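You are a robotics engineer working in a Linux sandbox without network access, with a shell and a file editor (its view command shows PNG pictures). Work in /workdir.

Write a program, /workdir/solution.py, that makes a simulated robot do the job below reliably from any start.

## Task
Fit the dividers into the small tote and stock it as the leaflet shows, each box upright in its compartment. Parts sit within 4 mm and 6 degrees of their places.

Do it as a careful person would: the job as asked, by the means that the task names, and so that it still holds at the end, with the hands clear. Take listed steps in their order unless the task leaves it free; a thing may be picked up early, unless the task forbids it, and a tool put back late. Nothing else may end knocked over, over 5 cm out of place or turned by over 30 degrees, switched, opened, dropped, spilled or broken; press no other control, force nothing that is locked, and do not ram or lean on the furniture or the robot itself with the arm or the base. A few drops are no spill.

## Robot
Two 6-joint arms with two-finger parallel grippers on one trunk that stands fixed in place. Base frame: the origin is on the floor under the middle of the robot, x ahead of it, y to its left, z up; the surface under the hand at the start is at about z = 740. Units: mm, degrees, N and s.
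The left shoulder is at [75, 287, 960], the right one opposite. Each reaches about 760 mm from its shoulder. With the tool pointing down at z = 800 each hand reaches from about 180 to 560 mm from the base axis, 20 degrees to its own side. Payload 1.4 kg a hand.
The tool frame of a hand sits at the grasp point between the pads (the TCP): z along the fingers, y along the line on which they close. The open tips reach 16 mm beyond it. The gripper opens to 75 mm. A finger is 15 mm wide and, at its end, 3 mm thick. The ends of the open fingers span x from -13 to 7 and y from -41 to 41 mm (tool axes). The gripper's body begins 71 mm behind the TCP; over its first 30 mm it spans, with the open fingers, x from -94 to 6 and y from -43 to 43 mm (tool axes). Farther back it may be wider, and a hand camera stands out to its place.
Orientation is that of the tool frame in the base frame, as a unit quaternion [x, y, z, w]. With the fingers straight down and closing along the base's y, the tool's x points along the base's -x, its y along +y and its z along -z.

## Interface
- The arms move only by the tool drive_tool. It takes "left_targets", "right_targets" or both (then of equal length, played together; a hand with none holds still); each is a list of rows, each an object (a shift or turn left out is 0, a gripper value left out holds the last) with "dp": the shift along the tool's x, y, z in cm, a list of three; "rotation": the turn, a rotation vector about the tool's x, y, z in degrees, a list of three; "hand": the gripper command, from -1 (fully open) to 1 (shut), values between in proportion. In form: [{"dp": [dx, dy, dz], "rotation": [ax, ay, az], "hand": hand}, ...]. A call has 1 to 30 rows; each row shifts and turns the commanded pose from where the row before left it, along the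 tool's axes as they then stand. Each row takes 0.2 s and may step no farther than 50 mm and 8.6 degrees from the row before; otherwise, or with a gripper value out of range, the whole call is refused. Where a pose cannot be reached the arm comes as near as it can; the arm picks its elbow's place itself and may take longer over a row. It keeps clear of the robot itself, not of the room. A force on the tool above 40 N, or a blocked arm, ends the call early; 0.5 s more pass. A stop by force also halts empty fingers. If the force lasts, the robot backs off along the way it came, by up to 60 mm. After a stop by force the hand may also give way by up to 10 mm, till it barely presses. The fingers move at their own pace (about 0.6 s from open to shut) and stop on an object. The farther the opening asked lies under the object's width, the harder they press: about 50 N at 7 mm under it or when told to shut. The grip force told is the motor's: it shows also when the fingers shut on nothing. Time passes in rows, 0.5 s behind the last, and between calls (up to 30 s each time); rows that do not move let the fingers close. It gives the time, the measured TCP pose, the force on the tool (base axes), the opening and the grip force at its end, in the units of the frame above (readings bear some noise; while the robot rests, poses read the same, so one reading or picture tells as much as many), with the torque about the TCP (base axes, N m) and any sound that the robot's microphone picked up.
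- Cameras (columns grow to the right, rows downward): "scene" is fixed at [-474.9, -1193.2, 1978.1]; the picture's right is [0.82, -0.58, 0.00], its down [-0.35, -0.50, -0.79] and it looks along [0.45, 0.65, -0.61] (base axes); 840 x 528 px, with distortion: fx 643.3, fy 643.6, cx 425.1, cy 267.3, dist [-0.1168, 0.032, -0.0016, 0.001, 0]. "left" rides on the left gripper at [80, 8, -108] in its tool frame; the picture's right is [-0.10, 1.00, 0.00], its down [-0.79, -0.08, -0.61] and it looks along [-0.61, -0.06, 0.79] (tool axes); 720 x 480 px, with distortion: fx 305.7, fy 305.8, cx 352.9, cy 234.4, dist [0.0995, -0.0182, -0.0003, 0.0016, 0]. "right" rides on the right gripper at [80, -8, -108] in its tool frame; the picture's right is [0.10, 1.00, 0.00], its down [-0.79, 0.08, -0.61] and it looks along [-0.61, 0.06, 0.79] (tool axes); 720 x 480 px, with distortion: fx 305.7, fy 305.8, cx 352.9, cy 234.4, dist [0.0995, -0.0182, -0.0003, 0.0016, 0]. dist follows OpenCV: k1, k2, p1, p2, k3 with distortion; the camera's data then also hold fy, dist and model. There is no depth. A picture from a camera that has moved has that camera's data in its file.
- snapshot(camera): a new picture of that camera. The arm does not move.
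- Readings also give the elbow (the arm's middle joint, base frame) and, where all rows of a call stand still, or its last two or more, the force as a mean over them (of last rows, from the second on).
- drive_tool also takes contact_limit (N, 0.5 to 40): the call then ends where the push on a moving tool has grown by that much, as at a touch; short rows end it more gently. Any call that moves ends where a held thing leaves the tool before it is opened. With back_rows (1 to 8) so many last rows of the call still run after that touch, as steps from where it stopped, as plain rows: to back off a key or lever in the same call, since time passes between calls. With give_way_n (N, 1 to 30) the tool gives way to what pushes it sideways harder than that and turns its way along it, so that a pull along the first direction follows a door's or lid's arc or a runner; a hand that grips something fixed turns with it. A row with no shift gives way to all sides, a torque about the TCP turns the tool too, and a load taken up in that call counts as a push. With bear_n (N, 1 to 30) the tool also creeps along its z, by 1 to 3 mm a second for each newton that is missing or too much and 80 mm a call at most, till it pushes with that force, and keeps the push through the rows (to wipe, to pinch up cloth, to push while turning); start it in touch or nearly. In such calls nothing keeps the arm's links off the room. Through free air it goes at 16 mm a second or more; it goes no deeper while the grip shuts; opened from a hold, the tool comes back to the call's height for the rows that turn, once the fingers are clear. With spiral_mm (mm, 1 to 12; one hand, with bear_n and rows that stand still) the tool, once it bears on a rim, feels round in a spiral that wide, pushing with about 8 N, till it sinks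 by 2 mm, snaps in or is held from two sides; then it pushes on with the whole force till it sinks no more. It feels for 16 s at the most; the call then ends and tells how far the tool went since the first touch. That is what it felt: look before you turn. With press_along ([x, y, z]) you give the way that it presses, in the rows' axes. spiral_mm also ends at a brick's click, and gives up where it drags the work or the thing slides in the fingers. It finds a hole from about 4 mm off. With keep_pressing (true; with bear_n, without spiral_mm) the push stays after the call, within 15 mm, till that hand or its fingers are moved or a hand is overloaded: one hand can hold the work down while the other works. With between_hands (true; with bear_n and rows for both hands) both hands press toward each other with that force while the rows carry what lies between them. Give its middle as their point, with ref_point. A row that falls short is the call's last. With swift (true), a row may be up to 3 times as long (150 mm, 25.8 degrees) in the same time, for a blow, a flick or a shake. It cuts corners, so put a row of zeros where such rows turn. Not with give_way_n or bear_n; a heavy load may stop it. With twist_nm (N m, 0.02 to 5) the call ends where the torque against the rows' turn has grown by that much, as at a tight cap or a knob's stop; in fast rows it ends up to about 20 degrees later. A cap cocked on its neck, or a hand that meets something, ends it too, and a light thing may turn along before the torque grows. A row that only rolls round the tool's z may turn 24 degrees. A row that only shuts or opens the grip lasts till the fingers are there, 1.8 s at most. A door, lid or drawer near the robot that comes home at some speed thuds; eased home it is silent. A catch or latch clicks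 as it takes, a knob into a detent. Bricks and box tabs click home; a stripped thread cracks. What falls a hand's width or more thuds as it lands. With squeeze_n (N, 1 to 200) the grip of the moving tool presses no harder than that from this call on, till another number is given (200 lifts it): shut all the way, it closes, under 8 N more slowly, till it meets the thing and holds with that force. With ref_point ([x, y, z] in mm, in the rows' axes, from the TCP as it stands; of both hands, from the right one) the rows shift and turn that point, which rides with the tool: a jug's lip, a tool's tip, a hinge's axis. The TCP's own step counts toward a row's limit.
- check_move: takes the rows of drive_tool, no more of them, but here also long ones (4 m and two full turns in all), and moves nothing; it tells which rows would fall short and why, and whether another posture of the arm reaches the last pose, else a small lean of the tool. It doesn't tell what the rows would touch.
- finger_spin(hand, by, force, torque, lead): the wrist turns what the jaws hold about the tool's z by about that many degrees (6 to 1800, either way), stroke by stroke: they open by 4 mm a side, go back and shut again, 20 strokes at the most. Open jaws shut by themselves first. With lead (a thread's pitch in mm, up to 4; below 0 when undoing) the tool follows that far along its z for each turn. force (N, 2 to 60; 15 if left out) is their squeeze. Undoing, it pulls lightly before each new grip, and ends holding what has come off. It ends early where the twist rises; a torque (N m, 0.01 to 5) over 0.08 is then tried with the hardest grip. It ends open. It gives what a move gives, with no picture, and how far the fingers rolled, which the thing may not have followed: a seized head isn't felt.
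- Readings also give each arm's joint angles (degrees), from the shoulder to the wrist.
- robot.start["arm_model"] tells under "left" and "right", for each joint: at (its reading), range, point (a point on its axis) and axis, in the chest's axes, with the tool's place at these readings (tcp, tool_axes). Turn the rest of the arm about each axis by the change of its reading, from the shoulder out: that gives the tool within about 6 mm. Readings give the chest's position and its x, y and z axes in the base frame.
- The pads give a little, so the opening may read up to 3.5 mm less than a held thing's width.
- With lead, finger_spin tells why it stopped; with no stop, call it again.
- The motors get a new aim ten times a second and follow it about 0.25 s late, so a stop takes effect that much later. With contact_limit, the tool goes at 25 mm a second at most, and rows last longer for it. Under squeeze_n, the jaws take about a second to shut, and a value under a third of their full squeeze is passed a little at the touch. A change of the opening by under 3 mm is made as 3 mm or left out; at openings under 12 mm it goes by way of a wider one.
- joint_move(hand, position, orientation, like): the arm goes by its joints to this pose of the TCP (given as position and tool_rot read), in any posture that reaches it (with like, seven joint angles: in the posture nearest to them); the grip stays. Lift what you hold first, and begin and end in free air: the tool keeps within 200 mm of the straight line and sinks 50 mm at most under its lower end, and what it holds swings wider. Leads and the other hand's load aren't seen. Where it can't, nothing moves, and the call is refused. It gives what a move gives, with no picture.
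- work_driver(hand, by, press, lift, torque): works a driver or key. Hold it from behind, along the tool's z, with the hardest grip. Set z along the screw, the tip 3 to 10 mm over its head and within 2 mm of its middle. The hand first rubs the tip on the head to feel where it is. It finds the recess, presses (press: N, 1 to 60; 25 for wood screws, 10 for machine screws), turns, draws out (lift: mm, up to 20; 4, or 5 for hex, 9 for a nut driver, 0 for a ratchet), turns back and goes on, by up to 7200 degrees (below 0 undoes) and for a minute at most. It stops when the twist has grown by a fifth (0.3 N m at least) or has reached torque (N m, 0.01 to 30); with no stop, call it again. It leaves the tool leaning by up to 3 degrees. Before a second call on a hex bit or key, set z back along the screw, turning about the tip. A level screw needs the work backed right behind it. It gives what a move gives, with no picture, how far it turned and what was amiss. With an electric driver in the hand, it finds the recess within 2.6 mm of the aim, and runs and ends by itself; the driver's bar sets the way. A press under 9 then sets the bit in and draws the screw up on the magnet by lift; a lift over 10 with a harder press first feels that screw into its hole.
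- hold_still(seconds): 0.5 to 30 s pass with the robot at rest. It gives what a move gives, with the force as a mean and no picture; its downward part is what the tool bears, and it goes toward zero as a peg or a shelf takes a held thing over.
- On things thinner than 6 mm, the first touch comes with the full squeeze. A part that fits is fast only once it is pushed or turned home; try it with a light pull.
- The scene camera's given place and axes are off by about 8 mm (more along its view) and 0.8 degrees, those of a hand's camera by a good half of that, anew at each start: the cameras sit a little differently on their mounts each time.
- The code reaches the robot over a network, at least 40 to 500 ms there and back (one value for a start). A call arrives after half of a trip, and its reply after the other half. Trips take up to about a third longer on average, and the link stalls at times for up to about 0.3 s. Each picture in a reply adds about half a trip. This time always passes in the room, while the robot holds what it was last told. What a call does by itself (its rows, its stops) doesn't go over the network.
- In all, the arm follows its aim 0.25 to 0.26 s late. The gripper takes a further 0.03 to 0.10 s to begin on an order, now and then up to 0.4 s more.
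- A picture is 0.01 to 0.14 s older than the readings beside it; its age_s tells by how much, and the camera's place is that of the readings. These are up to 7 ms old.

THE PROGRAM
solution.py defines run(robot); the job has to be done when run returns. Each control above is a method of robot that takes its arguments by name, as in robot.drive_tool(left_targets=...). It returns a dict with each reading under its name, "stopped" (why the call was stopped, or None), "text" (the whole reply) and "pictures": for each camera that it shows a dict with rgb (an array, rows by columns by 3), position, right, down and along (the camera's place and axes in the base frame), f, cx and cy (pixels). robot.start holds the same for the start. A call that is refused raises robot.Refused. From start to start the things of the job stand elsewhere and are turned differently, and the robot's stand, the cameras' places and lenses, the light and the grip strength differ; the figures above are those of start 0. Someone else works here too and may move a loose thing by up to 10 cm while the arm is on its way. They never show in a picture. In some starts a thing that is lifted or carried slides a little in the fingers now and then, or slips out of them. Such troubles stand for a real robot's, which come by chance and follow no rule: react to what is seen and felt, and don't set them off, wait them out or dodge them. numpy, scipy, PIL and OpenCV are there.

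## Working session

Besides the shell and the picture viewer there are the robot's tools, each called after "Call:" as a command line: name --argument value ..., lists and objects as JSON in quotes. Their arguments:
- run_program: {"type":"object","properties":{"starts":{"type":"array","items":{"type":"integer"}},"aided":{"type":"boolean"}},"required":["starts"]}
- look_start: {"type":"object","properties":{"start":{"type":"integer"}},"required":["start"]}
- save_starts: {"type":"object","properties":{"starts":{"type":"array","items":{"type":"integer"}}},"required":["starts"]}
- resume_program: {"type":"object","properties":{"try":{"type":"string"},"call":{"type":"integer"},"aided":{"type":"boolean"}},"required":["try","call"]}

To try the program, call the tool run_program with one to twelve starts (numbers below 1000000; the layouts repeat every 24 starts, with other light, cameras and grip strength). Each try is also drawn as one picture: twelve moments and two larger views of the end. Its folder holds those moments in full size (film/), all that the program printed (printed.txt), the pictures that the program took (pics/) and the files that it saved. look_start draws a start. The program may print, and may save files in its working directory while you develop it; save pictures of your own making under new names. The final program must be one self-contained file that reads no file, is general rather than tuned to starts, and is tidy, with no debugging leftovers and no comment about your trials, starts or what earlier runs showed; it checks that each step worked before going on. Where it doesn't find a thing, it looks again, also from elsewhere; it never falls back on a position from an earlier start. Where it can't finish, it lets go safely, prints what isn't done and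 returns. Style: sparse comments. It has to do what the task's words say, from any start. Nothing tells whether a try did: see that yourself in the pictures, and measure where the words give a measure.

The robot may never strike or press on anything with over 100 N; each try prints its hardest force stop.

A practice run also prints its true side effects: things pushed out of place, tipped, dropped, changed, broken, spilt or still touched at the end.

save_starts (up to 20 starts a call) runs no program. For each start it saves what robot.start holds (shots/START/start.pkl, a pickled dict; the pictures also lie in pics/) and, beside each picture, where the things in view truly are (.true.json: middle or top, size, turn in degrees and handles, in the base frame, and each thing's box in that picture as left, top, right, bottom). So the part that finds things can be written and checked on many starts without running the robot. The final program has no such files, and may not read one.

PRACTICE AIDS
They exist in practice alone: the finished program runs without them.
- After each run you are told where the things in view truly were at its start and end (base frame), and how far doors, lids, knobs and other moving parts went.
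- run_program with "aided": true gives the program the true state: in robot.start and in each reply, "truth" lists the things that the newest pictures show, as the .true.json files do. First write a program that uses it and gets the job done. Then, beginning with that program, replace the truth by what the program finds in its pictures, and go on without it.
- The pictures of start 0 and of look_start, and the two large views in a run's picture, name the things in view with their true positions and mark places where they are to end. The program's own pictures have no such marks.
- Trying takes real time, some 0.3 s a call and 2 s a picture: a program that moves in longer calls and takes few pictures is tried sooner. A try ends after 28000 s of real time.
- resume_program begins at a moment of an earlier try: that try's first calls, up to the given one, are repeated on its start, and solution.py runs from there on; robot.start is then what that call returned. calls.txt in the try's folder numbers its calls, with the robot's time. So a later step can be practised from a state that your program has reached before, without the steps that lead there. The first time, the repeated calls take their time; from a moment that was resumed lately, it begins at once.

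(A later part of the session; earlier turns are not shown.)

Call:
run_program --starts '[0,1,2,3,4,6,9,15]' --aided true

```text
start 0: the program ran to its end; ended at 1542 s after 456 calls; force stops 0; side effects: none; picture: runs/026_start0/film.png
truly, at the start (base frame, mm): small tote middle [454.0, -41.0, 775.0], turned 90.0 degrees; long divider middle [186.0, -32.0, 776.0], turned -91.0 degrees; long divider middle [230.0, -33.0, 776.0], turned -91.0 degrees; short divider middle [358.0, 251.0, 776.0], turned -82.0 degrees; short divider middle [401.0, 257.0, 776.0], turned -82.0 degrees; short divider middle [445.0, 263.0, 776.0], turned -82.0 degrees; candle bulb box middle [204.0, -234.0, 788.0], turned 155.0 degrees; candle bulb box middle [629.0, 240.0, 788.0], turned 171.0 degrees; gauze box middle [285.0, -278.0, 787.0], turned -3.0 degrees; loose tea box middle [294.0, -73.0, 786.0], turned -171.0 degrees; hand cream box middle [430.0, -327.0, 784.0], turned 92.0 degrees; ear plug box middle [549.0, -481.0, 783.0], turned 164.0 degrees; loose tea box middle [272.0, 449.0, 786.0], turned -160.0 degrees; hand cream box middle [389.0, -258.0, 784.0], turned -94.0 degrees; ear plug box middle [348.0, -418.0, 783.0], turned 125.0 degrees; small battery box middle [602.0, -359.0, 782.0], turned -41.0 degrees
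truly, at the end (base frame, mm): small tote middle [456.0, -41.0, 775.0], turned 90.0 degrees; long divider middle [504.0, -42.0, 807.0], turned -84.0 degrees; short divider middle [358.0, 251.0, 776.0], turned -82.0 degrees; short divider middle [401.0, 257.0, 776.0], turned -82.0 degrees; short divider middle [445.0, 263.0, 776.0], turned -82.0 degrees; candle bulb box middle [204.0, -234.0, 788.0], turned 155.0 degrees; candle bulb box middle [629.0, 240.0, 788.0], turned 171.0 degrees; gauze box middle [285.0, -278.0, 787.0], turned -3.0 degrees; loose tea box middle [294.0, -73.0, 786.0], turned -171.0 degrees; hand cream box middle [430.0, -327.0, 784.0], turned 92.0 degrees; ear plug box middle [549.0, -481.0, 783.0], turned 164.0 degrees; loose tea box middle [272.0, 449.0, 786.0], turned -160.0 degrees; hand cream box middle [389.0, -258.0, 784.0], turned -94.0 degrees; ear plug box middle [348.0, -418.0, 783.0], turned 125.0 degrees; small battery box middle [602.0, -359.0, 782.0], turned -41.0 degrees; small battery box middle [199.0, -409.0, 782.0], turned -87.0 degrees
TESTDROP long over
test drop
not found: long
the long divider is not where it was
the long divider is not in the grip
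the fingers do not get round the long divider
the long divider is not seen at its place
not found: long
the long divider is not where it was
Not in place: long, long, short, short, short, blue, blue, pink, red, orange, purple, red, orange, purple, green, green
pictures 175 calls 456 sim 1541.7 real 1762

start 1: the program ran to its end; ended at 1024 s after 352 calls; force stops 0; side effects: none; picture: runs/026_start1/film.png
truly, at the start (base frame, mm): small tote middle [533.0, 65.0, 775.0], turned -87.0 degrees; long divider middle [316.0, -25.0, 776.0], turned -93.0 degrees; long divider middle [360.0, -28.0, 776.0], turned -93.0 degrees; short divider middle [503.0, 396.0, 776.0], turned -89.0 degrees; short divider middle [547.0, 397.0, 776.0], turned -89.0 degrees; short divider middle [591.0, 397.0, 776.0], turned -89.0 degrees; candle bulb box middle [471.0, -272.0, 788.0], turned 108.0 degrees; candle bulb box middle [396.0, 318.0, 788.0], turned -174.0 degrees; gauze box middle [596.0, -208.0, 787.0], turned -127.0 degrees; loose tea box middle [358.0, -236.0, 786.0], turned 114.0 degrees; hand cream box middle [589.0, -348.0, 784.0], turned 13.0 degrees; ear plug box middle [481.0, -374.0, 783.0], turned 109.0 degrees; loose tea box middle [283.0, 203.0, 786.0], turned -74.0 degrees; hand cream box middle [475.0, -185.0, 784.0], turned 49.0 degrees; ear plug box middle [385.0, -336.0, 783.0], turned 174.0 degrees; small battery box middle [739.0, -371.0, 782.0], turned -97.0 degrees
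truly, at the end (base frame, mm): small tote middle [536.0, 65.0, 775.0], turned -87.0 degrees; long divider middle [504.0, 64.0, 774.0], turned -87.0 degrees; long divider middle [569.0, 68.0, 774.0], turned -87.0 degrees; short divider middle [533.0, 140.0, 774.0], turned -177.0 degrees; short divider middle [540.0, -9.0, 774.0], turned -177.0 degrees; short divider middle [536.0, 66.0, 774.0], turned -177.0 degrees; candle bulb box middle [471.0, -272.0, 788.0], turned 108.0 degrees; candle bulb box middle [396.0, 318.0, 788.0], turned -174.0 degrees; gauze box middle [596.0, -208.0, 787.0], turned -127.0 degrees; loose tea box middle [358.0, -236.0, 786.0], turned 114.0 degrees; hand cream box middle [589.0, -348.0, 784.0], turned 13.0 degrees; ear plug box middle [481.0, -374.0, 783.0], turned 109.0 degrees; loose tea box middle [283.0, 203.0, 786.0], turned -74.0 degrees; hand cream box middle [475.0, -185.0, 784.0], turned 49.0 degrees; ear plug box middle [385.0, -336.0, 783.0], turned 174.0 degrees; small battery box middle [739.0, -371.0, 782.0], turned -97.0 degrees
TESTDROP long way
test drop
Not in place: blue, blue, pink, red, orange, purple, red, orange, purple, green, green
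pictures 158 calls 352 sim 1024.1 real 1412

start 2: the program ran to its end; ended at 1231 s after 443 calls; force stops 0; side effects: none; picture: runs/026_start2/film.png
truly, at the start (base frame, mm): small tote middle [528.0, 96.0, 775.0], turned -95.0 degrees; long divider middle [298.0, 194.0, 776.0], turned -108.0 degrees; long divider middle [340.0, 180.0, 776.0], turned -108.0 degrees; short divider middle [488.0, 389.0, 776.0], turned -77.0 degrees; short divider middle [531.0, 399.0, 776.0], turned -77.0 degrees; short divider middle [573.0, 409.0, 776.0], turned -77.0 degrees; candle bulb box middle [471.0, -211.0, 788.0], turned -179.0 degrees; candle bulb box middle [378.0, 392.0, 788.0], turned 147.0 degrees; gauze box middle [696.0, -220.0, 787.0], turned 68.0 degrees; loose tea box middle [285.0, -128.0, 786.0], turned 155.0 degrees; hand cream box middle [590.0, -158.0, 784.0], turned -11.0 degrees; ear plug box middle [302.0, -242.0, 783.0], turned 121.0 degrees; loose tea box middle [394.0, 529.0, 786.0], turned -85.0 degrees; hand cream box middle [581.0, -363.0, 784.0], turned 54.0 degrees; ear plug box middle [308.0, -344.0, 783.0], turned 135.0 degrees; small battery box middle [391.0, -296.0, 782.0], turned 7.0 degrees
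truly, at the end (base frame, mm): small tote middle [532.0, 96.0, 775.0], turned -94.0 degrees; long divider middle [499.0, 98.0, 774.0], turned -94.0 degrees; long divider middle [564.0, 93.0, 774.0], turned -94.0 degrees; short divider middle [526.0, 21.0, 774.0], turned -4.0 degrees; short divider middle [537.0, 169.0, 774.0], turned -4.0 degrees; short divider middle [531.0, 95.0, 774.0], turned -4.0 degrees; candle bulb box middle [471.0, -211.0, 788.0], turned -179.0 degrees; candle bulb box middle [378.0, 392.0, 788.0], turned 147.0 degrees; gauze box middle [696.0, -220.0, 787.0], turned 68.0 degrees; loose tea box middle [285.0, -128.0, 786.0], turned 155.0 degrees; hand cream box middle [590.0, -158.0, 784.0], turned -11.0 degrees; ear plug box middle [302.0, -242.0, 783.0], turned 121.0 degrees; loose tea box middle [394.0, 529.0, 786.0], turned -85.0 degrees; hand cream box middle [581.0, -363.0, 784.0], turned 54.0 degrees; ear plug box middle [308.0, -344.0, 783.0], turned 135.0 degrees; small battery box middle [391.0, -296.0, 782.0], turned 7.0 degrees
TESTDROP short hoist
test drop
Not in place: blue, blue, pink, red, orange, purple, red, orange, purple, green, green
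pictures 202 calls 443 sim 1230.6 real 1566

start 3: the program ran to its end; ended at 840 s after 290 calls; force stops 0; side effects: none; picture: runs/026_start3/film.png
truly, at the start (base frame, mm): small tote middle [467.0, -51.0, 775.0], turned -77.0 degrees; long divider middle [230.0, -91.0, 776.0], turned -79.0 degrees; long divider middle [273.0, -83.0, 776.0], turned -79.0 degrees; short divider middle [410.0, 251.0, 776.0], turned -89.0 degrees; short divider middle [454.0, 252.0, 776.0], turned -89.0 degrees; short divider middle [498.0, 253.0, 776.0], turned -89.0 degrees; candle bulb box middle [250.0, -335.0, 788.0], turned 117.0 degrees; candle bulb box middle [564.0, 211.0, 788.0], turned -107.0 degrees; gauze box middle [453.0, -553.0, 787.0], turned -13.0 degrees; loose tea box middle [301.0, -436.0, 786.0], turned -158.0 degrees; hand cream box middle [566.0, -445.0, 784.0], turned 20.0 degrees; ear plug box middle [292.0, -584.0, 783.0], turned 127.0 degrees; loose tea box middle [290.0, 237.0, 786.0], turned 61.0 degrees; hand cream box middle [489.0, -282.0, 784.0], turned -55.0 degrees; ear plug box middle [221.0, -429.0, 783.0], turned -168.0 degrees; small battery box middle [429.0, -439.0, 782.0], turned 133.0 degrees
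truly, at the end (base frame, mm): small tote middle [466.0, -51.0, 775.0], turned -78.0 degrees; long divider middle [499.0, -43.0, 774.0], turned -78.0 degrees; long divider middle [435.0, -58.0, 774.0], turned 102.0 degrees; short divider middle [481.0, -123.0, 815.0], turned -167.0 degrees; short divider middle [454.0, 252.0, 776.0], turned -89.0 degrees; short divider middle [498.0, 253.0, 776.0], turned -89.0 degrees; candle bulb box middle [250.0, -335.0, 788.0], turned 117.0 degrees; candle bulb box middle [564.0, 211.0, 788.0], turned -107.0 degrees; gauze box middle [453.0, -553.0, 787.0], turned -13.0 degrees; loose tea box middle [301.0, -436.0, 786.0], turned -158.0 degrees; hand cream box middle [566.0, -445.0, 784.0], turned 20.0 degrees; ear plug box middle [292.0, -584.0, 783.0], turned 127.0 degrees; loose tea box middle [290.0, 237.0, 786.0], turned 61.0 degrees; hand cream box middle [489.0, -282.0, 784.0], turned -55.0 degrees; ear plug box middle [221.0, -429.0, 783.0], turned -168.0 degrees; small battery box middle [429.0, -439.0, 782.0], turned 133.0 degrees
TESTDROP short over
test drop
the short divider is not where it was
the short divider is not in the grip
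the short divider is not where it was
the short divider is not where it was
the short divider is not seen at its place
the short divider is not seen at its place
the short divider is not where it was
Not in place: short, short, short, blue, blue, pink, red, orange, purple, red, orange, purple, green, green
pictures 127 calls 290 sim 840.3 real 1347

start 4: the program ran to its end; ended at 894 s after 295 calls; force stops 0; side effects: none; picture: runs/026_start4/film.png
truly, at the start (base frame, mm): small tote middle [488.0, 36.0, 775.0], turned -81.0 degrees; long divider middle [245.0, 18.0, 776.0], turned -103.0 degrees; long divider middle [288.0, 8.0, 776.0], turned -103.0 degrees; short divider middle [371.0, 404.0, 776.0], turned -122.0 degrees; short divider middle [408.0, 381.0, 776.0], turned -122.0 degrees; short divider middle [445.0, 357.0, 776.0], turned -122.0 degrees; candle bulb box middle [565.0, -236.0, 788.0], turned -49.0 degrees; candle bulb box middle [283.0, 212.0, 788.0], turned -78.0 degrees; gauze box middle [402.0, -441.0, 787.0], turned -119.0 degrees; loose tea box middle [625.0, -347.0, 786.0], turned 84.0 degrees; hand cream box middle [291.0, -447.0, 784.0], turned 174.0 degrees; ear plug box middle [223.0, -296.0, 783.0], turned -162.0 degrees; loose tea box middle [610.0, 392.0, 786.0], turned 159.0 degrees; hand cream box middle [719.0, -222.0, 784.0], turned 112.0 degrees; ear plug box middle [348.0, -350.0, 783.0], turned -155.0 degrees; small battery box middle [429.0, -286.0, 782.0], turned -12.0 degrees
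truly, at the end (base frame, mm): small tote middle [506.0, 40.0, 775.0], turned -76.0 degrees; long divider middle [474.0, 32.0, 774.0], turned -76.0 degrees; long divider middle [538.0, 48.0, 774.0], turned -76.0 degrees; short divider middle [375.0, 390.0, 776.0], turned -122.0 degrees; short divider middle [420.0, 379.0, 776.0], turned -122.0 degrees; short divider middle [439.0, 365.0, 781.0], turned -122.0 degrees; candle bulb box middle [565.0, -236.0, 788.0], turned -49.0 degrees; candle bulb box middle [283.0, 212.0, 788.0], turned -78.0 degrees; gauze box middle [402.0, -441.0, 787.0], turned -119.0 degrees; loose tea box middle [625.0, -347.0, 786.0], turned 84.0 degrees; hand cream box middle [291.0, -447.0, 784.0], turned 174.0 degrees; ear plug box middle [223.0, -296.0, 783.0], turned -162.0 degrees; loose tea box middle [610.0, 392.0, 786.0], turned 159.0 degrees; hand cream box middle [719.0, -222.0, 784.0], turned 112.0 degrees; ear plug box middle [348.0, -350.0, 783.0], turned -155.0 degrees; small battery box middle [429.0, -286.0, 782.0], turned -12.0 degrees
TESTDROP short hoist
test drop
the fingers do not get round the short divider
the short divider is not where it was
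the short divider is not seen at its place
the short divider is not where it was
the short divider is not in the grip
the short divider is not where it was
the short divider is not in the grip
Not in place: short, short, short, blue, blue, pink, red, orange, purple, red, orange, purple, green, green
pictures 123 calls 295 sim 893.9 real 1356

start 6: the program ran to its end; ended at 1199 s after 467 calls; force stops 0; side effects: none; picture: runs/026_start6/film.png
truly, at the start (base frame, mm): small tote middle [504.0, -72.0, 775.0], turned -92.0 degrees; long divider middle [267.0, -52.0, 776.0], turned -81.0 degrees; long divider middle [311.0, -45.0, 776.0], turned -81.0 degrees; short divider middle [447.0, 238.0, 776.0], turned -119.0 degrees; short divider middle [485.0, 217.0, 776.0], turned -119.0 degrees; short divider middle [524.0, 195.0, 776.0], turned -119.0 degrees; candle bulb box middle [591.0, -308.0, 788.0], turned 89.0 degrees; candle bulb box middle [307.0, 151.0, 788.0], turned 148.0 degrees; gauze box middle [402.0, -340.0, 787.0], turned 40.0 degrees; loose tea box middle [422.0, -527.0, 786.0], turned -76.0 degrees; hand cream box middle [491.0, -351.0, 784.0], turned -135.0 degrees; ear plug box middle [300.0, -243.0, 783.0], turned -100.0 degrees; loose tea box middle [297.0, 235.0, 786.0], turned 103.0 degrees; hand cream box middle [221.0, -247.0, 784.0], turned -104.0 degrees; ear plug box middle [241.0, -323.0, 783.0], turned -83.0 degrees; small battery box middle [237.0, -442.0, 782.0], turned 90.0 degrees
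truly, at the end (base frame, mm): small tote middle [505.0, -72.0, 775.0], turned -93.0 degrees; long divider middle [473.0, -72.0, 774.0], turned -93.0 degrees; long divider middle [538.0, -74.0, 774.0], turned 87.0 degrees; short divider middle [505.0, -73.0, 774.0], turned 178.0 degrees; short divider middle [508.0, 2.0, 774.0], turned -2.0 degrees; short divider middle [502.0, -147.0, 774.0], turned 178.0 degrees; candle bulb box middle [591.0, -308.0, 788.0], turned 89.0 degrees; candle bulb box middle [307.0, 151.0, 788.0], turned 148.0 degrees; gauze box middle [402.0, -340.0, 787.0], turned 40.0 degrees; loose tea box middle [422.0, -527.0, 786.0], turned -76.0 degrees; hand cream box middle [491.0, -351.0, 784.0], turned -135.0 degrees; ear plug box middle [300.0, -243.0, 783.0], turned -100.0 degrees; loose tea box middle [297.0, 235.0, 786.0], turned 103.0 degrees; hand cream box middle [221.0, -247.0, 784.0], turned -104.0 degrees; ear plug box middle [241.0, -323.0, 783.0], turned -83.0 degrees; small battery box middle [237.0, -442.0, 782.0], turned 90.0 degrees
TESTDROP short way
test drop
the short divider does not go into its slots
Not in place: blue, blue, pink, red, orange, purple, red, orange, purple, green, green
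pictures 219 calls 467 sim 1198.8 real 1558

start 9: the program ran to its end; ended at 889 s after 334 calls; force stops 0; side effects: none; picture: runs/026_start9/film.png
truly, at the start (base frame, mm): small tote middle [496.0, -121.0, 775.0], turned -89.0 degrees; long divider middle [300.0, -51.0, 776.0], turned -89.0 degrees; long divider middle [344.0, -50.0, 776.0], turned -89.0 degrees; short divider middle [527.0, 206.0, 776.0], turned -82.0 degrees; short divider middle [571.0, 212.0, 776.0], turned -82.0 degrees; short divider middle [614.0, 218.0, 776.0], turned -82.0 degrees; candle bulb box middle [473.0, -489.0, 788.0], turned -141.0 degrees; candle bulb box middle [437.0, 221.0, 788.0], turned -126.0 degrees; gauze box middle [376.0, -369.0, 787.0], turned 31.0 degrees; loose tea box middle [638.0, -601.0, 786.0], turned 95.0 degrees; hand cream box middle [510.0, -575.0, 784.0], turned -10.0 degrees; ear plug box middle [597.0, -373.0, 783.0], turned 108.0 degrees; loose tea box middle [292.0, 238.0, 786.0], turned -149.0 degrees; hand cream box middle [285.0, -347.0, 784.0], turned -55.0 degrees; ear plug box middle [683.0, -529.0, 783.0], turned -95.0 degrees; small battery box middle [496.0, -362.0, 782.0], turned -84.0 degrees
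truly, at the end (base frame, mm): small tote middle [497.0, -120.0, 775.0], turned -89.0 degrees; long divider middle [530.0, -119.0, 774.0], turned 91.0 degrees; long divider middle [464.0, -120.0, 774.0], turned 91.0 degrees; short divider middle [497.0, -46.0, 774.0], turned 1.0 degrees; short divider middle [498.0, -194.0, 774.0], turned -179.0 degrees; short divider middle [497.0, -120.0, 774.0], turned 1.0 degrees; candle bulb box middle [473.0, -489.0, 788.0], turned -141.0 degrees; candle bulb box middle [437.0, 221.0, 788.0], turned -126.0 degrees; gauze box middle [376.0, -369.0, 787.0], turned 31.0 degrees; loose tea box middle [638.0, -601.0, 786.0], turned 95.0 degrees; hand cream box middle [510.0, -575.0, 784.0], turned -10.0 degrees; ear plug box middle [597.0, -373.0, 783.0], turned 108.0 degrees; loose tea box middle [292.0, 238.0, 786.0], turned -149.0 degrees; hand cream box middle [285.0, -347.0, 784.0], turned -55.0 degrees; ear plug box middle [683.0, -529.0, 783.0], turned -95.0 degrees; small battery box middle [496.0, -362.0, 782.0], turned -84.0 degrees
TESTDROP long hoist
test drop
Not in place: blue, blue, pink, red, orange, purple, red, orange, purple, green, green
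pictures 153 calls 334 sim 889.0 real 1318

start 15: the program ran to its end; ended at 433 s after 152 calls; force stops 0; side effects: none; picture: runs/026_start15/film.png
truly, at the start (base frame, mm): small tote middle [438.0, -13.0, 775.0], turned -90.0 degrees; long divider middle [220.0, -61.0, 776.0], turned -85.0 degrees; long divider middle [263.0, -57.0, 776.0], turned -85.0 degrees; short divider middle [386.0, 317.0, 776.0], turned -103.0 degrees; short divider middle [429.0, 308.0, 776.0], turned -103.0 degrees; short divider middle [472.0, 298.0, 776.0], turned -103.0 degrees; candle bulb box middle [669.0, -474.0, 788.0], turned -154.0 degrees; candle bulb box middle [294.0, 206.0, 788.0], turned 117.0 degrees; gauze box middle [244.0, -257.0, 787.0], turned 152.0 degrees; loose tea box middle [340.0, -348.0, 786.0], turned -90.0 degrees; hand cream box middle [533.0, -228.0, 784.0], turned -154.0 degrees; ear plug box middle [445.0, -299.0, 783.0], turned 31.0 degrees; loose tea box middle [691.0, 249.0, 786.0], turned 29.0 degrees; hand cream box middle [625.0, -368.0, 784.0], turned -89.0 degrees; ear plug box middle [369.0, -452.0, 783.0], turned 77.0 degrees; small battery box middle [293.0, -538.0, 782.0], turned -144.0 degrees
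truly, at the end (base frame, mm): small tote middle [438.0, -13.0, 775.0], turned -90.0 degrees; long divider middle [219.0, -61.0, 776.0], turned -85.0 degrees; long divider middle [306.0, -56.0, 745.0], turned -89.0 degrees; short divider middle [386.0, 317.0, 776.0], turned -103.0 degrees; short divider middle [429.0, 308.0, 776.0], turned -103.0 degrees; short divider middle [472.0, 298.0, 776.0], turned -103.0 degrees; candle bulb box middle [669.0, -474.0, 788.0], turned -154.0 degrees; candle bulb box middle [294.0, 206.0, 788.0], turned 117.0 degrees; gauze box middle [244.0, -257.0, 787.0], turned 152.0 degrees; loose tea box middle [340.0, -348.0, 786.0], turned -90.0 degrees; hand cream box middle [533.0, -228.0, 784.0], turned -154.0 degrees; ear plug box middle [445.0, -299.0, 783.0], turned 31.0 degrees; loose tea box middle [691.0, 249.0, 786.0], turned 29.0 degrees; hand cream box middle [625.0, -368.0, 784.0], turned -89.0 degrees; ear plug box middle [369.0, -452.0, 783.0], turned 77.0 degrees; small battery box middle [293.0, -538.0, 782.0], turned -144.0 degrees
TESTDROP long hoist
test drop
the long divider is not where it was
the long divider is not where it was
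the long divider is not where it was
the long divider is not where it was
the long divider is not where it was
the long divider is not seen at its place
the long divider is not where it was
Not in place: long, long, short, short, short, blue, blue, pink, red, orange, purple, red, orange, purple, green, green
pictures 62 calls 152 sim 433.1 real 973
```

```bash
cd /workdir && ./build.sh && wc -l solution.py mod/*.py && cat build.sh && cat tmp/x_drop.py && ls runs | tail -20
```

```text
2393 solution.py
  2393 solution.py
    90 mod/a_geom.py
    82 mod/b_kin.py
   144 mod/c_shapes.py
   132 mod/d_view.py
   213 mod/e_model.py
   609 mod/f_world.py
   172 mod/g_arm.py
   129 mod/h_job.py
   249 mod/i_plan.py
   473 mod/j_do.py
   100 mod/z_debug.py
  4786 total
#!/bin/bash
cd /workdir; cat mod/[a-y]_*.py $1 mod/z_debug.py > solution.py; python -c "import ast;ast.parse(open('solution.py').read())"; wc -l solution.py

# ---- test only: lets one divider go on purpose, to exercise the recovery
del STEPS[2:]
_T = dict(done=False)


def _fumble(job, arm, when):
    mode = int(abs(job.robot.start["left_position"][0]) * 10) % 6
    kind, moment = (("long", "short")[mode % 2], ("hoist", "way", "over")[mode // 2])
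    if not _T["done"] and arm.held and arm.held.kind == kind and when == moment:
        _T["done"] = True
        note("TESTDROP", kind, moment, arm.held.pose()[:3, 3])
        print("TESTDROP", kind, moment)
        with contextlib.suppress(Mishap):
            arm.send([{"hand": 0.3}, {}, {}, {}, {}])
        arm.set_opening(0)
        raise Mishap("test drop")


_hoist, _watch, _drive = Handler.hoist, Handler.watch, Arm.drive


def _hoist2(self, arm):
    _T["job"] = self
    _hoist(self, arm)
    _fumble(self, arm, "hoist")


def _watch2(self, arm, place):
    _fumble(self, arm, "over")
    _watch(self, arm, place)


def _drive2(self, waypoints, speed=40, **options):
    if speed == 28 and not _T["done"] and "job" in _T and self.held.kind in DIVIDERS:
        path = [self.aim, *waypoints]
        k = (len(path) - 1) // 2
        _drive(self, [*path[1:k + 1], (path[k] + path[k + 1]) / 2], speed)
        _fumble(_T["job"], self, "way")
        waypoints = path[k + 1:]
    _drive(self, waypoints, speed, **options)


Handler.hoist, Handler.watch, Arm.drive = _hoist2, _watch2, _drive2
024_start180
024_start181
024_start187
024_start191
025_start171
025_start172
025_start174
025_start178
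025_start181
025_start182
025_start183
025_start185
026_start0
026_start1
026_start15
026_start2
026_start3
026_start4
026_start6
026_start9
```

```bash
cd /workdir && cat mod/j_do.py
```

```text
# ---------------------------------------------------------------- handling

RIM = 35 - FLOOR


class Handler(Planner):
    def steer(self, arm, target, error, tries, watchers=(), leash=10, free=True):
        """Corrects the tool toward target() until the pictures put error() at 1 or less; False if it stays far off."""
        def astray():
            return norm((target() - arm.pose())[:3, 3]) > leash

        for _ in range(tries):
            for _ in range(2):
                if error() > 0.8 and not astray():
                    arm.settle(target(), free)
            for watcher in (*watchers, arm):
                self.look(watcher)
            note("steer", round(error(), 2), to_twist(inverse(target()) @ arm.pose()))
            if error() <= 1 or astray():
                break
        return error() < 2.5 and not astray()

    def widest(self, arm, thing, T, tool):
        """The widest opening that leaves the fingers some room beside the thing at T, and that room."""
        openings = openings_for(thing.kind, inverse(T) @ tool)
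        rooms = arm.clearance([arm.reach(tool)] * len(openings), self.obstacles(but=[thing]), openings,
                              between=thing.solids(T))
        return openings[np.argmax(np.minimum(rooms, 4) > min(rooms.max(), 4) - 0.3)], rooms.max()

    @staticmethod
    def grips(arm, thing):
        """Whether the fingers press on something as wide as the thing."""
        facing = abs(arm.pose()[:3, 1] @ thing.pose()[:3, :3])
        width = 2 * thing.shape.half[np.argmax(facing)]
        widest = 2 * thing.shape.half @ facing if thing.kind in BOXES else width
        return arm.grip_force > 2 and (width - 5 < arm.opening < widest + 3 if width > 10 else 0.8 < arm.opening < 3.2)

    def holding(self, arm):
        return arm.held is not None and self.grips(arm, arm.held)

    def approach(self, arm, thing, grasp):
        """Brings the open fingers round a thing."""
        kind, planned = thing.kind, thing.pose()

        def target(off=0):
            if thing not in self.world.of_kind(kind) or norm(to_twist(inverse(planned) @ thing.pose())) > 8 + 17 * thing.held:
                raise Mishap(f"the {thing.name} is not where it was")
            return pose(off * way_out(thing.pose() @ grasp)) @ thing.pose() @ grasp

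        def error():
            return max(abs(to_twist(inverse(target()) @ arm.pose())) / (3, 1.8, 2.5, 1.2, 1.5, 1.2))

        arm.set_opening(self.widest(arm, thing, planned, target())[0])
        self.travel(arm, arm.reach(arm.raised(target(), max(CRUISE - target()[2, 3], 45) + 20 * thing.held, way_out(target()))))
        if not self.find(arm, thing):
            self.setbacks.append((arm, target()))
            if not thing.held:
                self.world.lose(thing)
            raise Mishap(f"the {thing.name} is not seen at its place")
        if self.widest(arm, thing, thing.pose(), target())[1] < -1 - 4 * thing.fallen:
            raise Mishap(f"there is no room to take the {thing.name}")
        arm.glide(target(28))
        self.look(arm)
        arm.glide(target())
        if not self.steer(arm, target, error, 3, leash=12):
            self.setbacks.append((arm, target()))
            raise Mishap(f"the fingers do not get round the {thing.name}")

    def grip(self, arm, thing, grasp):
        self.approach(arm, thing, grasp)
        seen = inverse(arm.pose()) @ thing.pose()
        arm.set_opening(0, squeeze_n=20 if arm.opening > 50 else 200)
        note("grip", arm.opening)
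        if not self.grips(arm, thing):
            self.setbacks.append((arm, arm.pose()))
            raise Mishap(f"the {thing.name} is not in the grip")
        self.world.take_up(arm, thing, seen)

    def check_hold(self, arm):
        """Finds in pictures how the load sits in the fingers; the other hand's camera helps out if need be."""
        thing = arm.held
        for slack, helped in (((1.5, 1.5, 0.15), False), ((3, 3, 0.3), False), ((0, 0), True), ((8, 8, 0.5), True)):
            if not self.holding(arm):
                break
            thing.loosen(thing.leeway(*slack))
            arm.doubt(0.5 * (slack[0] > 3))
            seen = thing in (self.inspect(thing.corners(), [arm.partner]) if helped else self.look(arm))
            note("hold", arm.opening, to_twist(inverse(thing.local())), helped)
            if helped:
                self.park(arm.partner)
            if seen:
                return
        raise Mishap(f"the {thing.name} has slipped")

    def check_tote(self, arm):
        """Makes sure of the tote before a load goes down into it."""
        if not self.in_view(self.world.tote):
            before, seen = self.world.tote.pose(), self.inspect_tote(arm.partner)
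            note("CHECK tote", self.world.tote in seen)
            self.park(arm.partner)
            if self.world.tote not in seen or norm(to_twist(inverse(before) @ self.world.tote.pose())) > 6:
                raise Mishap("the tote is not where it was")

    def hoist(self, arm):
        """Lifts the load until it clears everything that stands on the table."""
        arm.lift(max(TABLE + 112 - arm.held.corners()[:, 2].min(), 0))
        self.check_hold(arm)

    def let_go(self, arm, T):
        opening = self.widest(arm, arm.held, T, arm.pose())[0]
        self.world.set_free(arm, T)
        arm.set_opening(opening)
        arm.withdraw()
        self.look(arm)

    def facing(self, arm, goal):
        """The like turn of a goal that suits the arm's present hold best, or None."""
        thing = arm.held
        cost = self.strain(arm, thing, goal, inverse(thing.local())[None], 80, least=-2)[0]
        return goal @ turns_of(thing.kind)[np.argmin(cost)] if cost.min() < np.inf else None

    def follower(self, goal):
        """A function that gives the goal, which moves with the tote if it lies in it."""
        local = inverse(self.world.tote.pose()) @ goal
        return (lambda: self.world.tote.pose() @ local) if self.world.over_tote(goal[:3, 3]) else (lambda: goal)

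    def set_box(self, arm, goal, from_above=True):
        box, place = arm.held, self.follower(goal)

        def tool(rise):
            return shift(z=rise) @ place() @ inverse(box.local())

        def miss(rise):
            """The twist from the place to the box, along the table's axes."""
            middle = pose(place()[:3, 3])
            return to_twist(inverse(shift(z=rise) @ middle) @ box.pose() @ inverse(place()) @ middle)

        def stage(rise, tolerance, tries, speed, leash=10):
            arm.glide(tool(rise), speed)
            box.loosen(box.leeway(0.4, 0.4, 0.04))
            if not self.steer(arm, lambda: tool(rise), lambda: max(abs(miss(rise)) / tolerance), tries, leash=leash):
                raise Mishap(f"the {box.name} does not go down to its place")

        if from_above:
            hover = arm.raised(tool(RIM + 14), 32)
            self.travel(arm, arm.reach(hover))
            arm.settle(hover)
            self.check_hold(arm)
            if self.world.over_tote(goal[:3, 3]):
                self.check_tote(arm)
            stage(RIM + 7, (2, 2, 3, 1.5, 1.5, 2), 4, 15, leash=25)
            if self.world.over_tote(goal[:3, 3]):
                self.check_tote(arm)
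            stage(RIM - 18, (2.5, 2.5, 4, 1.5, 1.5, 2), 2, 6)
        stage(3.5, (1, 1.2, 2, 1, 1, 1.5), 4, 12)
        note("down", miss(0))
        self.let_go(arm, pose(place()[:3, 3]) @ from_twist(miss(0) * ON_TABLE) @ pose(rotation=place()[:3, :3]))
        note("SET", misfit(box.kind, box.pose(), place()))

    def watch(self, arm, place):
        """Brings the other hand's camera to where it sees both ends of the divider and of its place."""
        divider, watcher = arm.held, arm.partner
        half = divider.shape.half[0]
        marks = apply(place, np.vstack([grid((-half, half), [0], RIM + np.array([-22, 8, 38])),
                                        grid((-half - 6, half + 6), (-25, 25), [38])]))

        def worth(eyes, visible):
            sight = eyes - marks.mean(0)
            return visible.mean(1) ** 6 * (1 - norm(sight) / 800) * (0.4 + abs(sight @ place[:3, 1]) / norm(sight))

        sweep = np.vstack([arm.bulk(), arm.bulk(arm.reach(place @ inverse(divider.local())))])
        q, rating, visible = self.viewpoint(watcher, marks, worth, (150, 380), sweep, 8000)
        note("watch", rating, visible * 1)
        self.travel(watcher, q)
        divider.loosen(divider.leeway(1, 1, 0.15))
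        if not self.find(watcher, divider):
            raise Mishap(f"the {divider.name} is not seen over the tote")

    def insert(self, arm, goal):
        """Tips one end of a divider in, slides it to the wall, levels it and lowers it home."""
        divider, watcher, place = arm.held, arm.partner, self.follower(goal)
        half, tip = divider.shape.half[0], 7 if divider.kind == "long" else 11
        above = (RIM + 5 + tip, tip, -2)

        def placed(rise, dip=0, slide=0):
            return place() @ shift(low * slide, 0, rise - 30) @ turn(Y, low * np.degrees(dip / half)) @ shift(z=30)

        def tool(*where):
            return placed(*where) @ inverse(divider.local())

        def ends(*where):
            """Where the two bottom corners are from their places, the low one first."""
            corners = np.array([[low * half, 0, -30], [-low * half, 0, -30]])
            return (apply(divider.pose(), corners) - apply(placed(*where), corners)) @ place()[:3, :3] * [low, 1, 1]

        def go(*where, free=False):
            arm.glide(tool(*where), 8, free=free)
            self.world.tote.loosen((0.7, 0.7, 0, 0, 0, 0.3))
            divider.loosen((0.4, 0.2, 0.4, 0.2, 0.4, 0.1))

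        def stage(where, tolerance, tries, free=False):
            go(*where, free=free)
            arrived = self.steer(arm, lambda: tool(*where), lambda: (abs(ends(*where)) / tolerance).max(),
                                 tries, [watcher], 25 if free else 11, free)
            note("ends", where, ends(*where).ravel())
            if not arrived or not self.in_view(self.world.tote):
                raise Mishap(f"the {divider.name} does not go into its slots")

        def ease(end):
            outward = end * place()[:3, 0] @ unit(place()[:3, 3] - arm.stand.anchor[:3, 3])
            return min(joint_margin(arm.joints_for(tool(*above))), 8) + 2 * outward

        eases = {}
        for low in (-1, 1):
            eases[low] = ease(low)
        low = max(eases, key=eases.get)
        self.travel(arm, arm.reach(arm.raised(tool(*above), 18)))
        self.check_hold(arm)
        self.check_tote(arm)
        self.watch(arm, place())
        stage(above, (1.2, 1.5, 2.5), 5, free=True)
        for press in (2.5, 4, 6):
            stage((RIM + 1, tip, -2), (1.8, 2, 3), 2)
            stage((RIM + 1, tip, 0.5), (1.5, 1.5, 2.5), 2)
            go(RIM - 12, 0, press)
            self.look(watcher)
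            self.look(arm)
            note("level", press, ends(RIM - 12).ravel())
            if ends(RIM - 12)[:, 2].max() < 6:
                break
            go(RIM + 3, tip)
        else:
            raise Mishap(f"the {divider.name} stays on the rim")
        stage((36, 0, 0), (4, 1.5, 4), 2)
        stage((12, 0, 0), (4, 3, 4), 2)
        stage((-2, 0, 0), (4, 3, 3.5), 2)
        note("home", ends(0).ravel())
        self.let_go(arm, divider.pose())
        self.look(watcher)
        note("SEATED", ends(0).ravel())

    def hand_over(self, giver, goal):
        """Passes a divider to the other arm, and returns that."""
        divider, taker = giver.held, giver.partner
        self.park(taker)
        offer, grasp = self.plan_handover(giver, goal)
        note("HANDOVER", offer, to_twist(grasp))
        self.travel(giver, offer)
        self.check_hold(giver)
        self.grip(taker, divider, grasp)
        giver.set_opening(min(giver.opening + 24, 75))
        giver.withdraw()
        self.park(giver)
        return taker

    def drag(self, move):
        """Moves a stand over the table by one of its dividers."""
        arm, divider, start = move.arm, move.thing, move.thing.pose()
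        riders = [thing for thing in self.world.of_kind(divider.kind)
                  if thing is not divider and not thing.parent and not thing.fallen]
        self.take(move)
        before = divider.pose()
        try:
            goal = move.goal @ inverse(start) @ arm.pose()
            arm.glide(goal, 4)
            arm.settle(goal)
        finally:
            twist = to_twist(inverse(start) @ divider.pose() @ inverse(before) @ start) * ON_TABLE
            D = start @ from_twist(twist) @ inverse(start)
            note("dragged", twist, to_twist(inverse(start) @ move.goal))
            for rider in riders:
                rider.attach(None, D @ rider.pose(), (3, 3, 0.1, 0.05, 0.05, 3))
            place, half = self.world.stands[divider.kind]
            self.world.stands[divider.kind] = D @ place, half
            self.let_go(arm, D @ start)

    def take(self, move):
        self.park(move.arm.partner)
        self.grip(move.arm, move.thing, move.grasp)

    def nudge(self, move):
        """Sets a box right within its compartment."""
        self.take(move)
        self.set_box(move.arm, nearest_turn(move.thing.kind, move.thing.pose(), move.goal), from_above=False)

    def deliver(self, thing, place, handover=False):
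        """Brings a held thing to place(), with a few tries."""
        for tries_left in (2, 1, 0):
            try:
                self.hoist(thing.parent)
                for _ in range(3 * (thing.kind in DIVIDERS)):
                    if handover or self.facing(thing.parent, place()) is None:
                        self.hoist(self.hand_over(thing.parent, place()))
                        handover = False
                goal = self.facing(thing.parent, place())
                if goal is None:
                    raise Mishap(f"the {thing.name} cannot be brought to its place in this hold")
                return (self.set_box if thing.kind in BOXES else self.insert)(thing.parent, goal)
            except Mishap as mishap:
                note("RETRY", mishap)
                if not (tries_left and thing.held and self.holding(thing.parent)):
                    raise
                self.clear(thing.parent.partner)

    def carry(self, move):
        self.errand = self.follower(move.goal)
        self.take(move)
        self.deliver(move.thing, self.errand, move.handover)

    def put_down(self, arm):
        """Sets a box that could not be delivered on a free spot of the table."""
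        box, near = arm.held, arm.pose()[:2, 3] * [0.7, 1]
        for spot in (*self.free_spots(box, near), *self.free_spots(box, near, lying=True)):
            if self.facing(arm, spot) is not None:
                return self.deliver(box, lambda: spot)
        raise Mishap(f"there is no place to put the {box.name} down")

    def clear(self, arm):
        """Opens a hand that bears no load, and takes it away from what it touched."""
        if arm.grip_force > 2:
            arm.set_opening(min(arm.opening + 16, 75))
        load = arm.partner.held
        if arm.pose()[2, 3] < CRUISE or load and gap(arm.pose()[:3, 3], load.solids()) < 30:
            arm.withdraw()


# ---------------------------------------------------------------- the job

class Job(Handler):
    def __init__(self, robot):
        super().__init__(robot)
        self.drags, self.corrections, self.studied = collections.Counter(), collections.Counter(), set()
        self.inspected, self.focus = False, None

    def note_stands(self):
        for kind in DIVIDERS:
            poses = np.array([thing.pose() for thing in self.world.of_kind(kind) if not thing.parent and not thing.fallen])
            if len(poses) == COUNTS[kind]:
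                self.world.stands[kind] = (pose([*poses[:, :2, 3].mean(0), TABLE + 11], poses[0, :3, :3]),
                                           np.array([68, 22 * len(poses) - 8, 11]))

    def well_placed(self, slot, limit=2.6):
        thing = self.occupant(slot)
        if thing is None:
            return False
        twist = misfit(thing.kind, thing.pose(), self.place_of(slot))
        if thing.kind in BOXES:
            return norm(twist[:3]) < limit and norm(twist[3:]) < 1.5 * limit
        return abs(twist[1]) < max(limit, 3.2) and twist[2] + abs(np.radians(twist[4])) * thing.shape.half[0] < 4

    def correct(self, slot):
        """Sets right what stands askew in a slot; False if there is nothing to do or it has been tried enough."""
        thing = self.occupant(slot)
        if thing is None or self.well_placed(slot) or self.corrections[thing] >= 3:
            return False
        self.corrections[thing] += 0.25
        for arm in sorted(self.arms, key=lambda arm: arm.sign * thing.pose()[1, 3]):
            self.park(arm.partner)
            self.inspect(apply(thing.pose(), thing.shape.half * CORNERS[1::2] * [1, 1, 1.1]), [arm])
            if thing is not self.occupant(slot) or self.well_placed(slot):
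                return True
        self.corrections[thing] += 0.75
        self.focus, move = thing.pose(), self.best_move(thing, self.place_of(slot), {})
        note("CORRECT", thing.kind, move.cost, misfit(thing.kind, thing.pose(), move.goal))
        if move.arm:
            (self.nudge if thing.kind in BOXES else self.carry)(move)
        return True

    def fill(self, slots):
        kind = slots[0][0]
        move = self.plan_drag(kind, slots) if kind in self.world.stands and self.drags[kind] < 3 else NO_MOVE
        if move.arm:
            note("DRAG", kind, move.arm.side, move.cost, to_twist(move.grasp), move.goal[:3, 3])
            self.focus = move.thing.pose()
            self.drag(move)
            self.drags[kind] += 1
            return
        move = self.plan(slots)
        if not move.arm:
            self.focus = RNG.choice([self.world.tote, *(thing for thing in self.loose() if thing.kind in dict(slots))]).pose()
            raise Mishap(f"no way is found to fill the place of a {kind} one")
        note("MOVE", move.thing.kind, move.arm.side, move.cost, to_twist(move.grasp), to_twist(move.thing.pose()), move.goal[:3, 3], move.handover)
        self.focus = move.thing.pose()
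        self.carry(move)

    def study(self, thing):
        """Looks at a fallen thing from several sides, to learn how it lies and which end is its top."""
        self.studied.add(thing)
        for look in range(4):
            if thing in self.world.things and (look < 1 or thing.top_proof < 8):
                self.inspect(thing.corners())

    def advance(self):
        """Does the next thing; False when nothing is left to do."""
        if self.world.missing() or not self.world.surveyed:
            self.survey()
            if self.world.missing():
                raise Mishap("not found: " + ", ".join(self.world.missing()))
        for thing in self.world.things:
            if thing.fallen and thing not in self.studied:
                self.study(thing)
                return True
        self.note_stands()
        for step in STEPS:
            empty = [slot for slot in step if not self.occupant(slot)]
            if any(map(self.correct, step)) or empty and (self.fill(empty) or True):
                self.inspected = False
                return True
        if self.inspected:
            return False
        for arm in self.arms:
            self.park(arm.partner)
            self.inspect_tote(arm)
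        self.inspected = True
        return True

    def recover(self):
        """Empties the hands, takes them clear and looks at the place of the mishap."""
        for arm in self.arms:
            if arm.held and not self.holding(arm):
                self.focus = arm.held.pose()
                self.world.lose(arm.held)
                arm.held = None
                self.look(arm)
            if not arm.held:
                self.clear(arm)
        for arm in self.arms:
            if arm.held and arm.held.kind in BOXES:
                self.put_down(arm)
            elif arm.held:
                self.deliver(arm.held, self.errand, handover=True)
        if self.focus is not None:
            middle, self.focus = self.focus[:3, 3] * [1, 1, 0], None
            self.inspect(middle + grid((-90, 90), (-90, 90), [TABLE + 40]), ranges=(250, 400))

    def wind_up(self):
        """Lowers and lets go what is still held, and takes both arms clear."""
        for arm in sorted(self.arms, key=lambda arm: arm.held is not None):
            if self.holding(arm):
                with contextlib.suppress(Mishap):
                    arm.glide(shift(z=TABLE + 1 - arm.held.corners()[:, 2].min()) @ arm.pose(), 5, contact_limit=10)
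            arm.held = None
            with contextlib.suppress(Mishap):
                self.clear(arm)
                self.park(arm)

    def do(self):
        for arm in self.arms:
            self.world.see(arm, self.robot.start["pictures"][arm.side])
        troubled, patience, best = False, 10, 0
        while patience > 0:
            try:
                if troubled:
                    self.recover()
                troubled, patience = False, patience - 0.25
                if not self.advance():
                    break
                filled = sum(self.occupant(slot) is not None for slot in SLOTS)
                if filled > best:
                    patience, best = 10, filled
            except Mishap as mishap:
                note("MISHAP", mishap)
                print(mishap)
                troubled, patience = True, patience - 1
        self.wind_up()
        undone = [kind for kind, local in SLOTS if not (self.world.of_kind("tote") and self.well_placed((kind, local), 4))]
        print("Not in place: " + ", ".join(undone) if undone else "The tote is divided and stocked.")


def run(robot):
    Job(robot).do()
```

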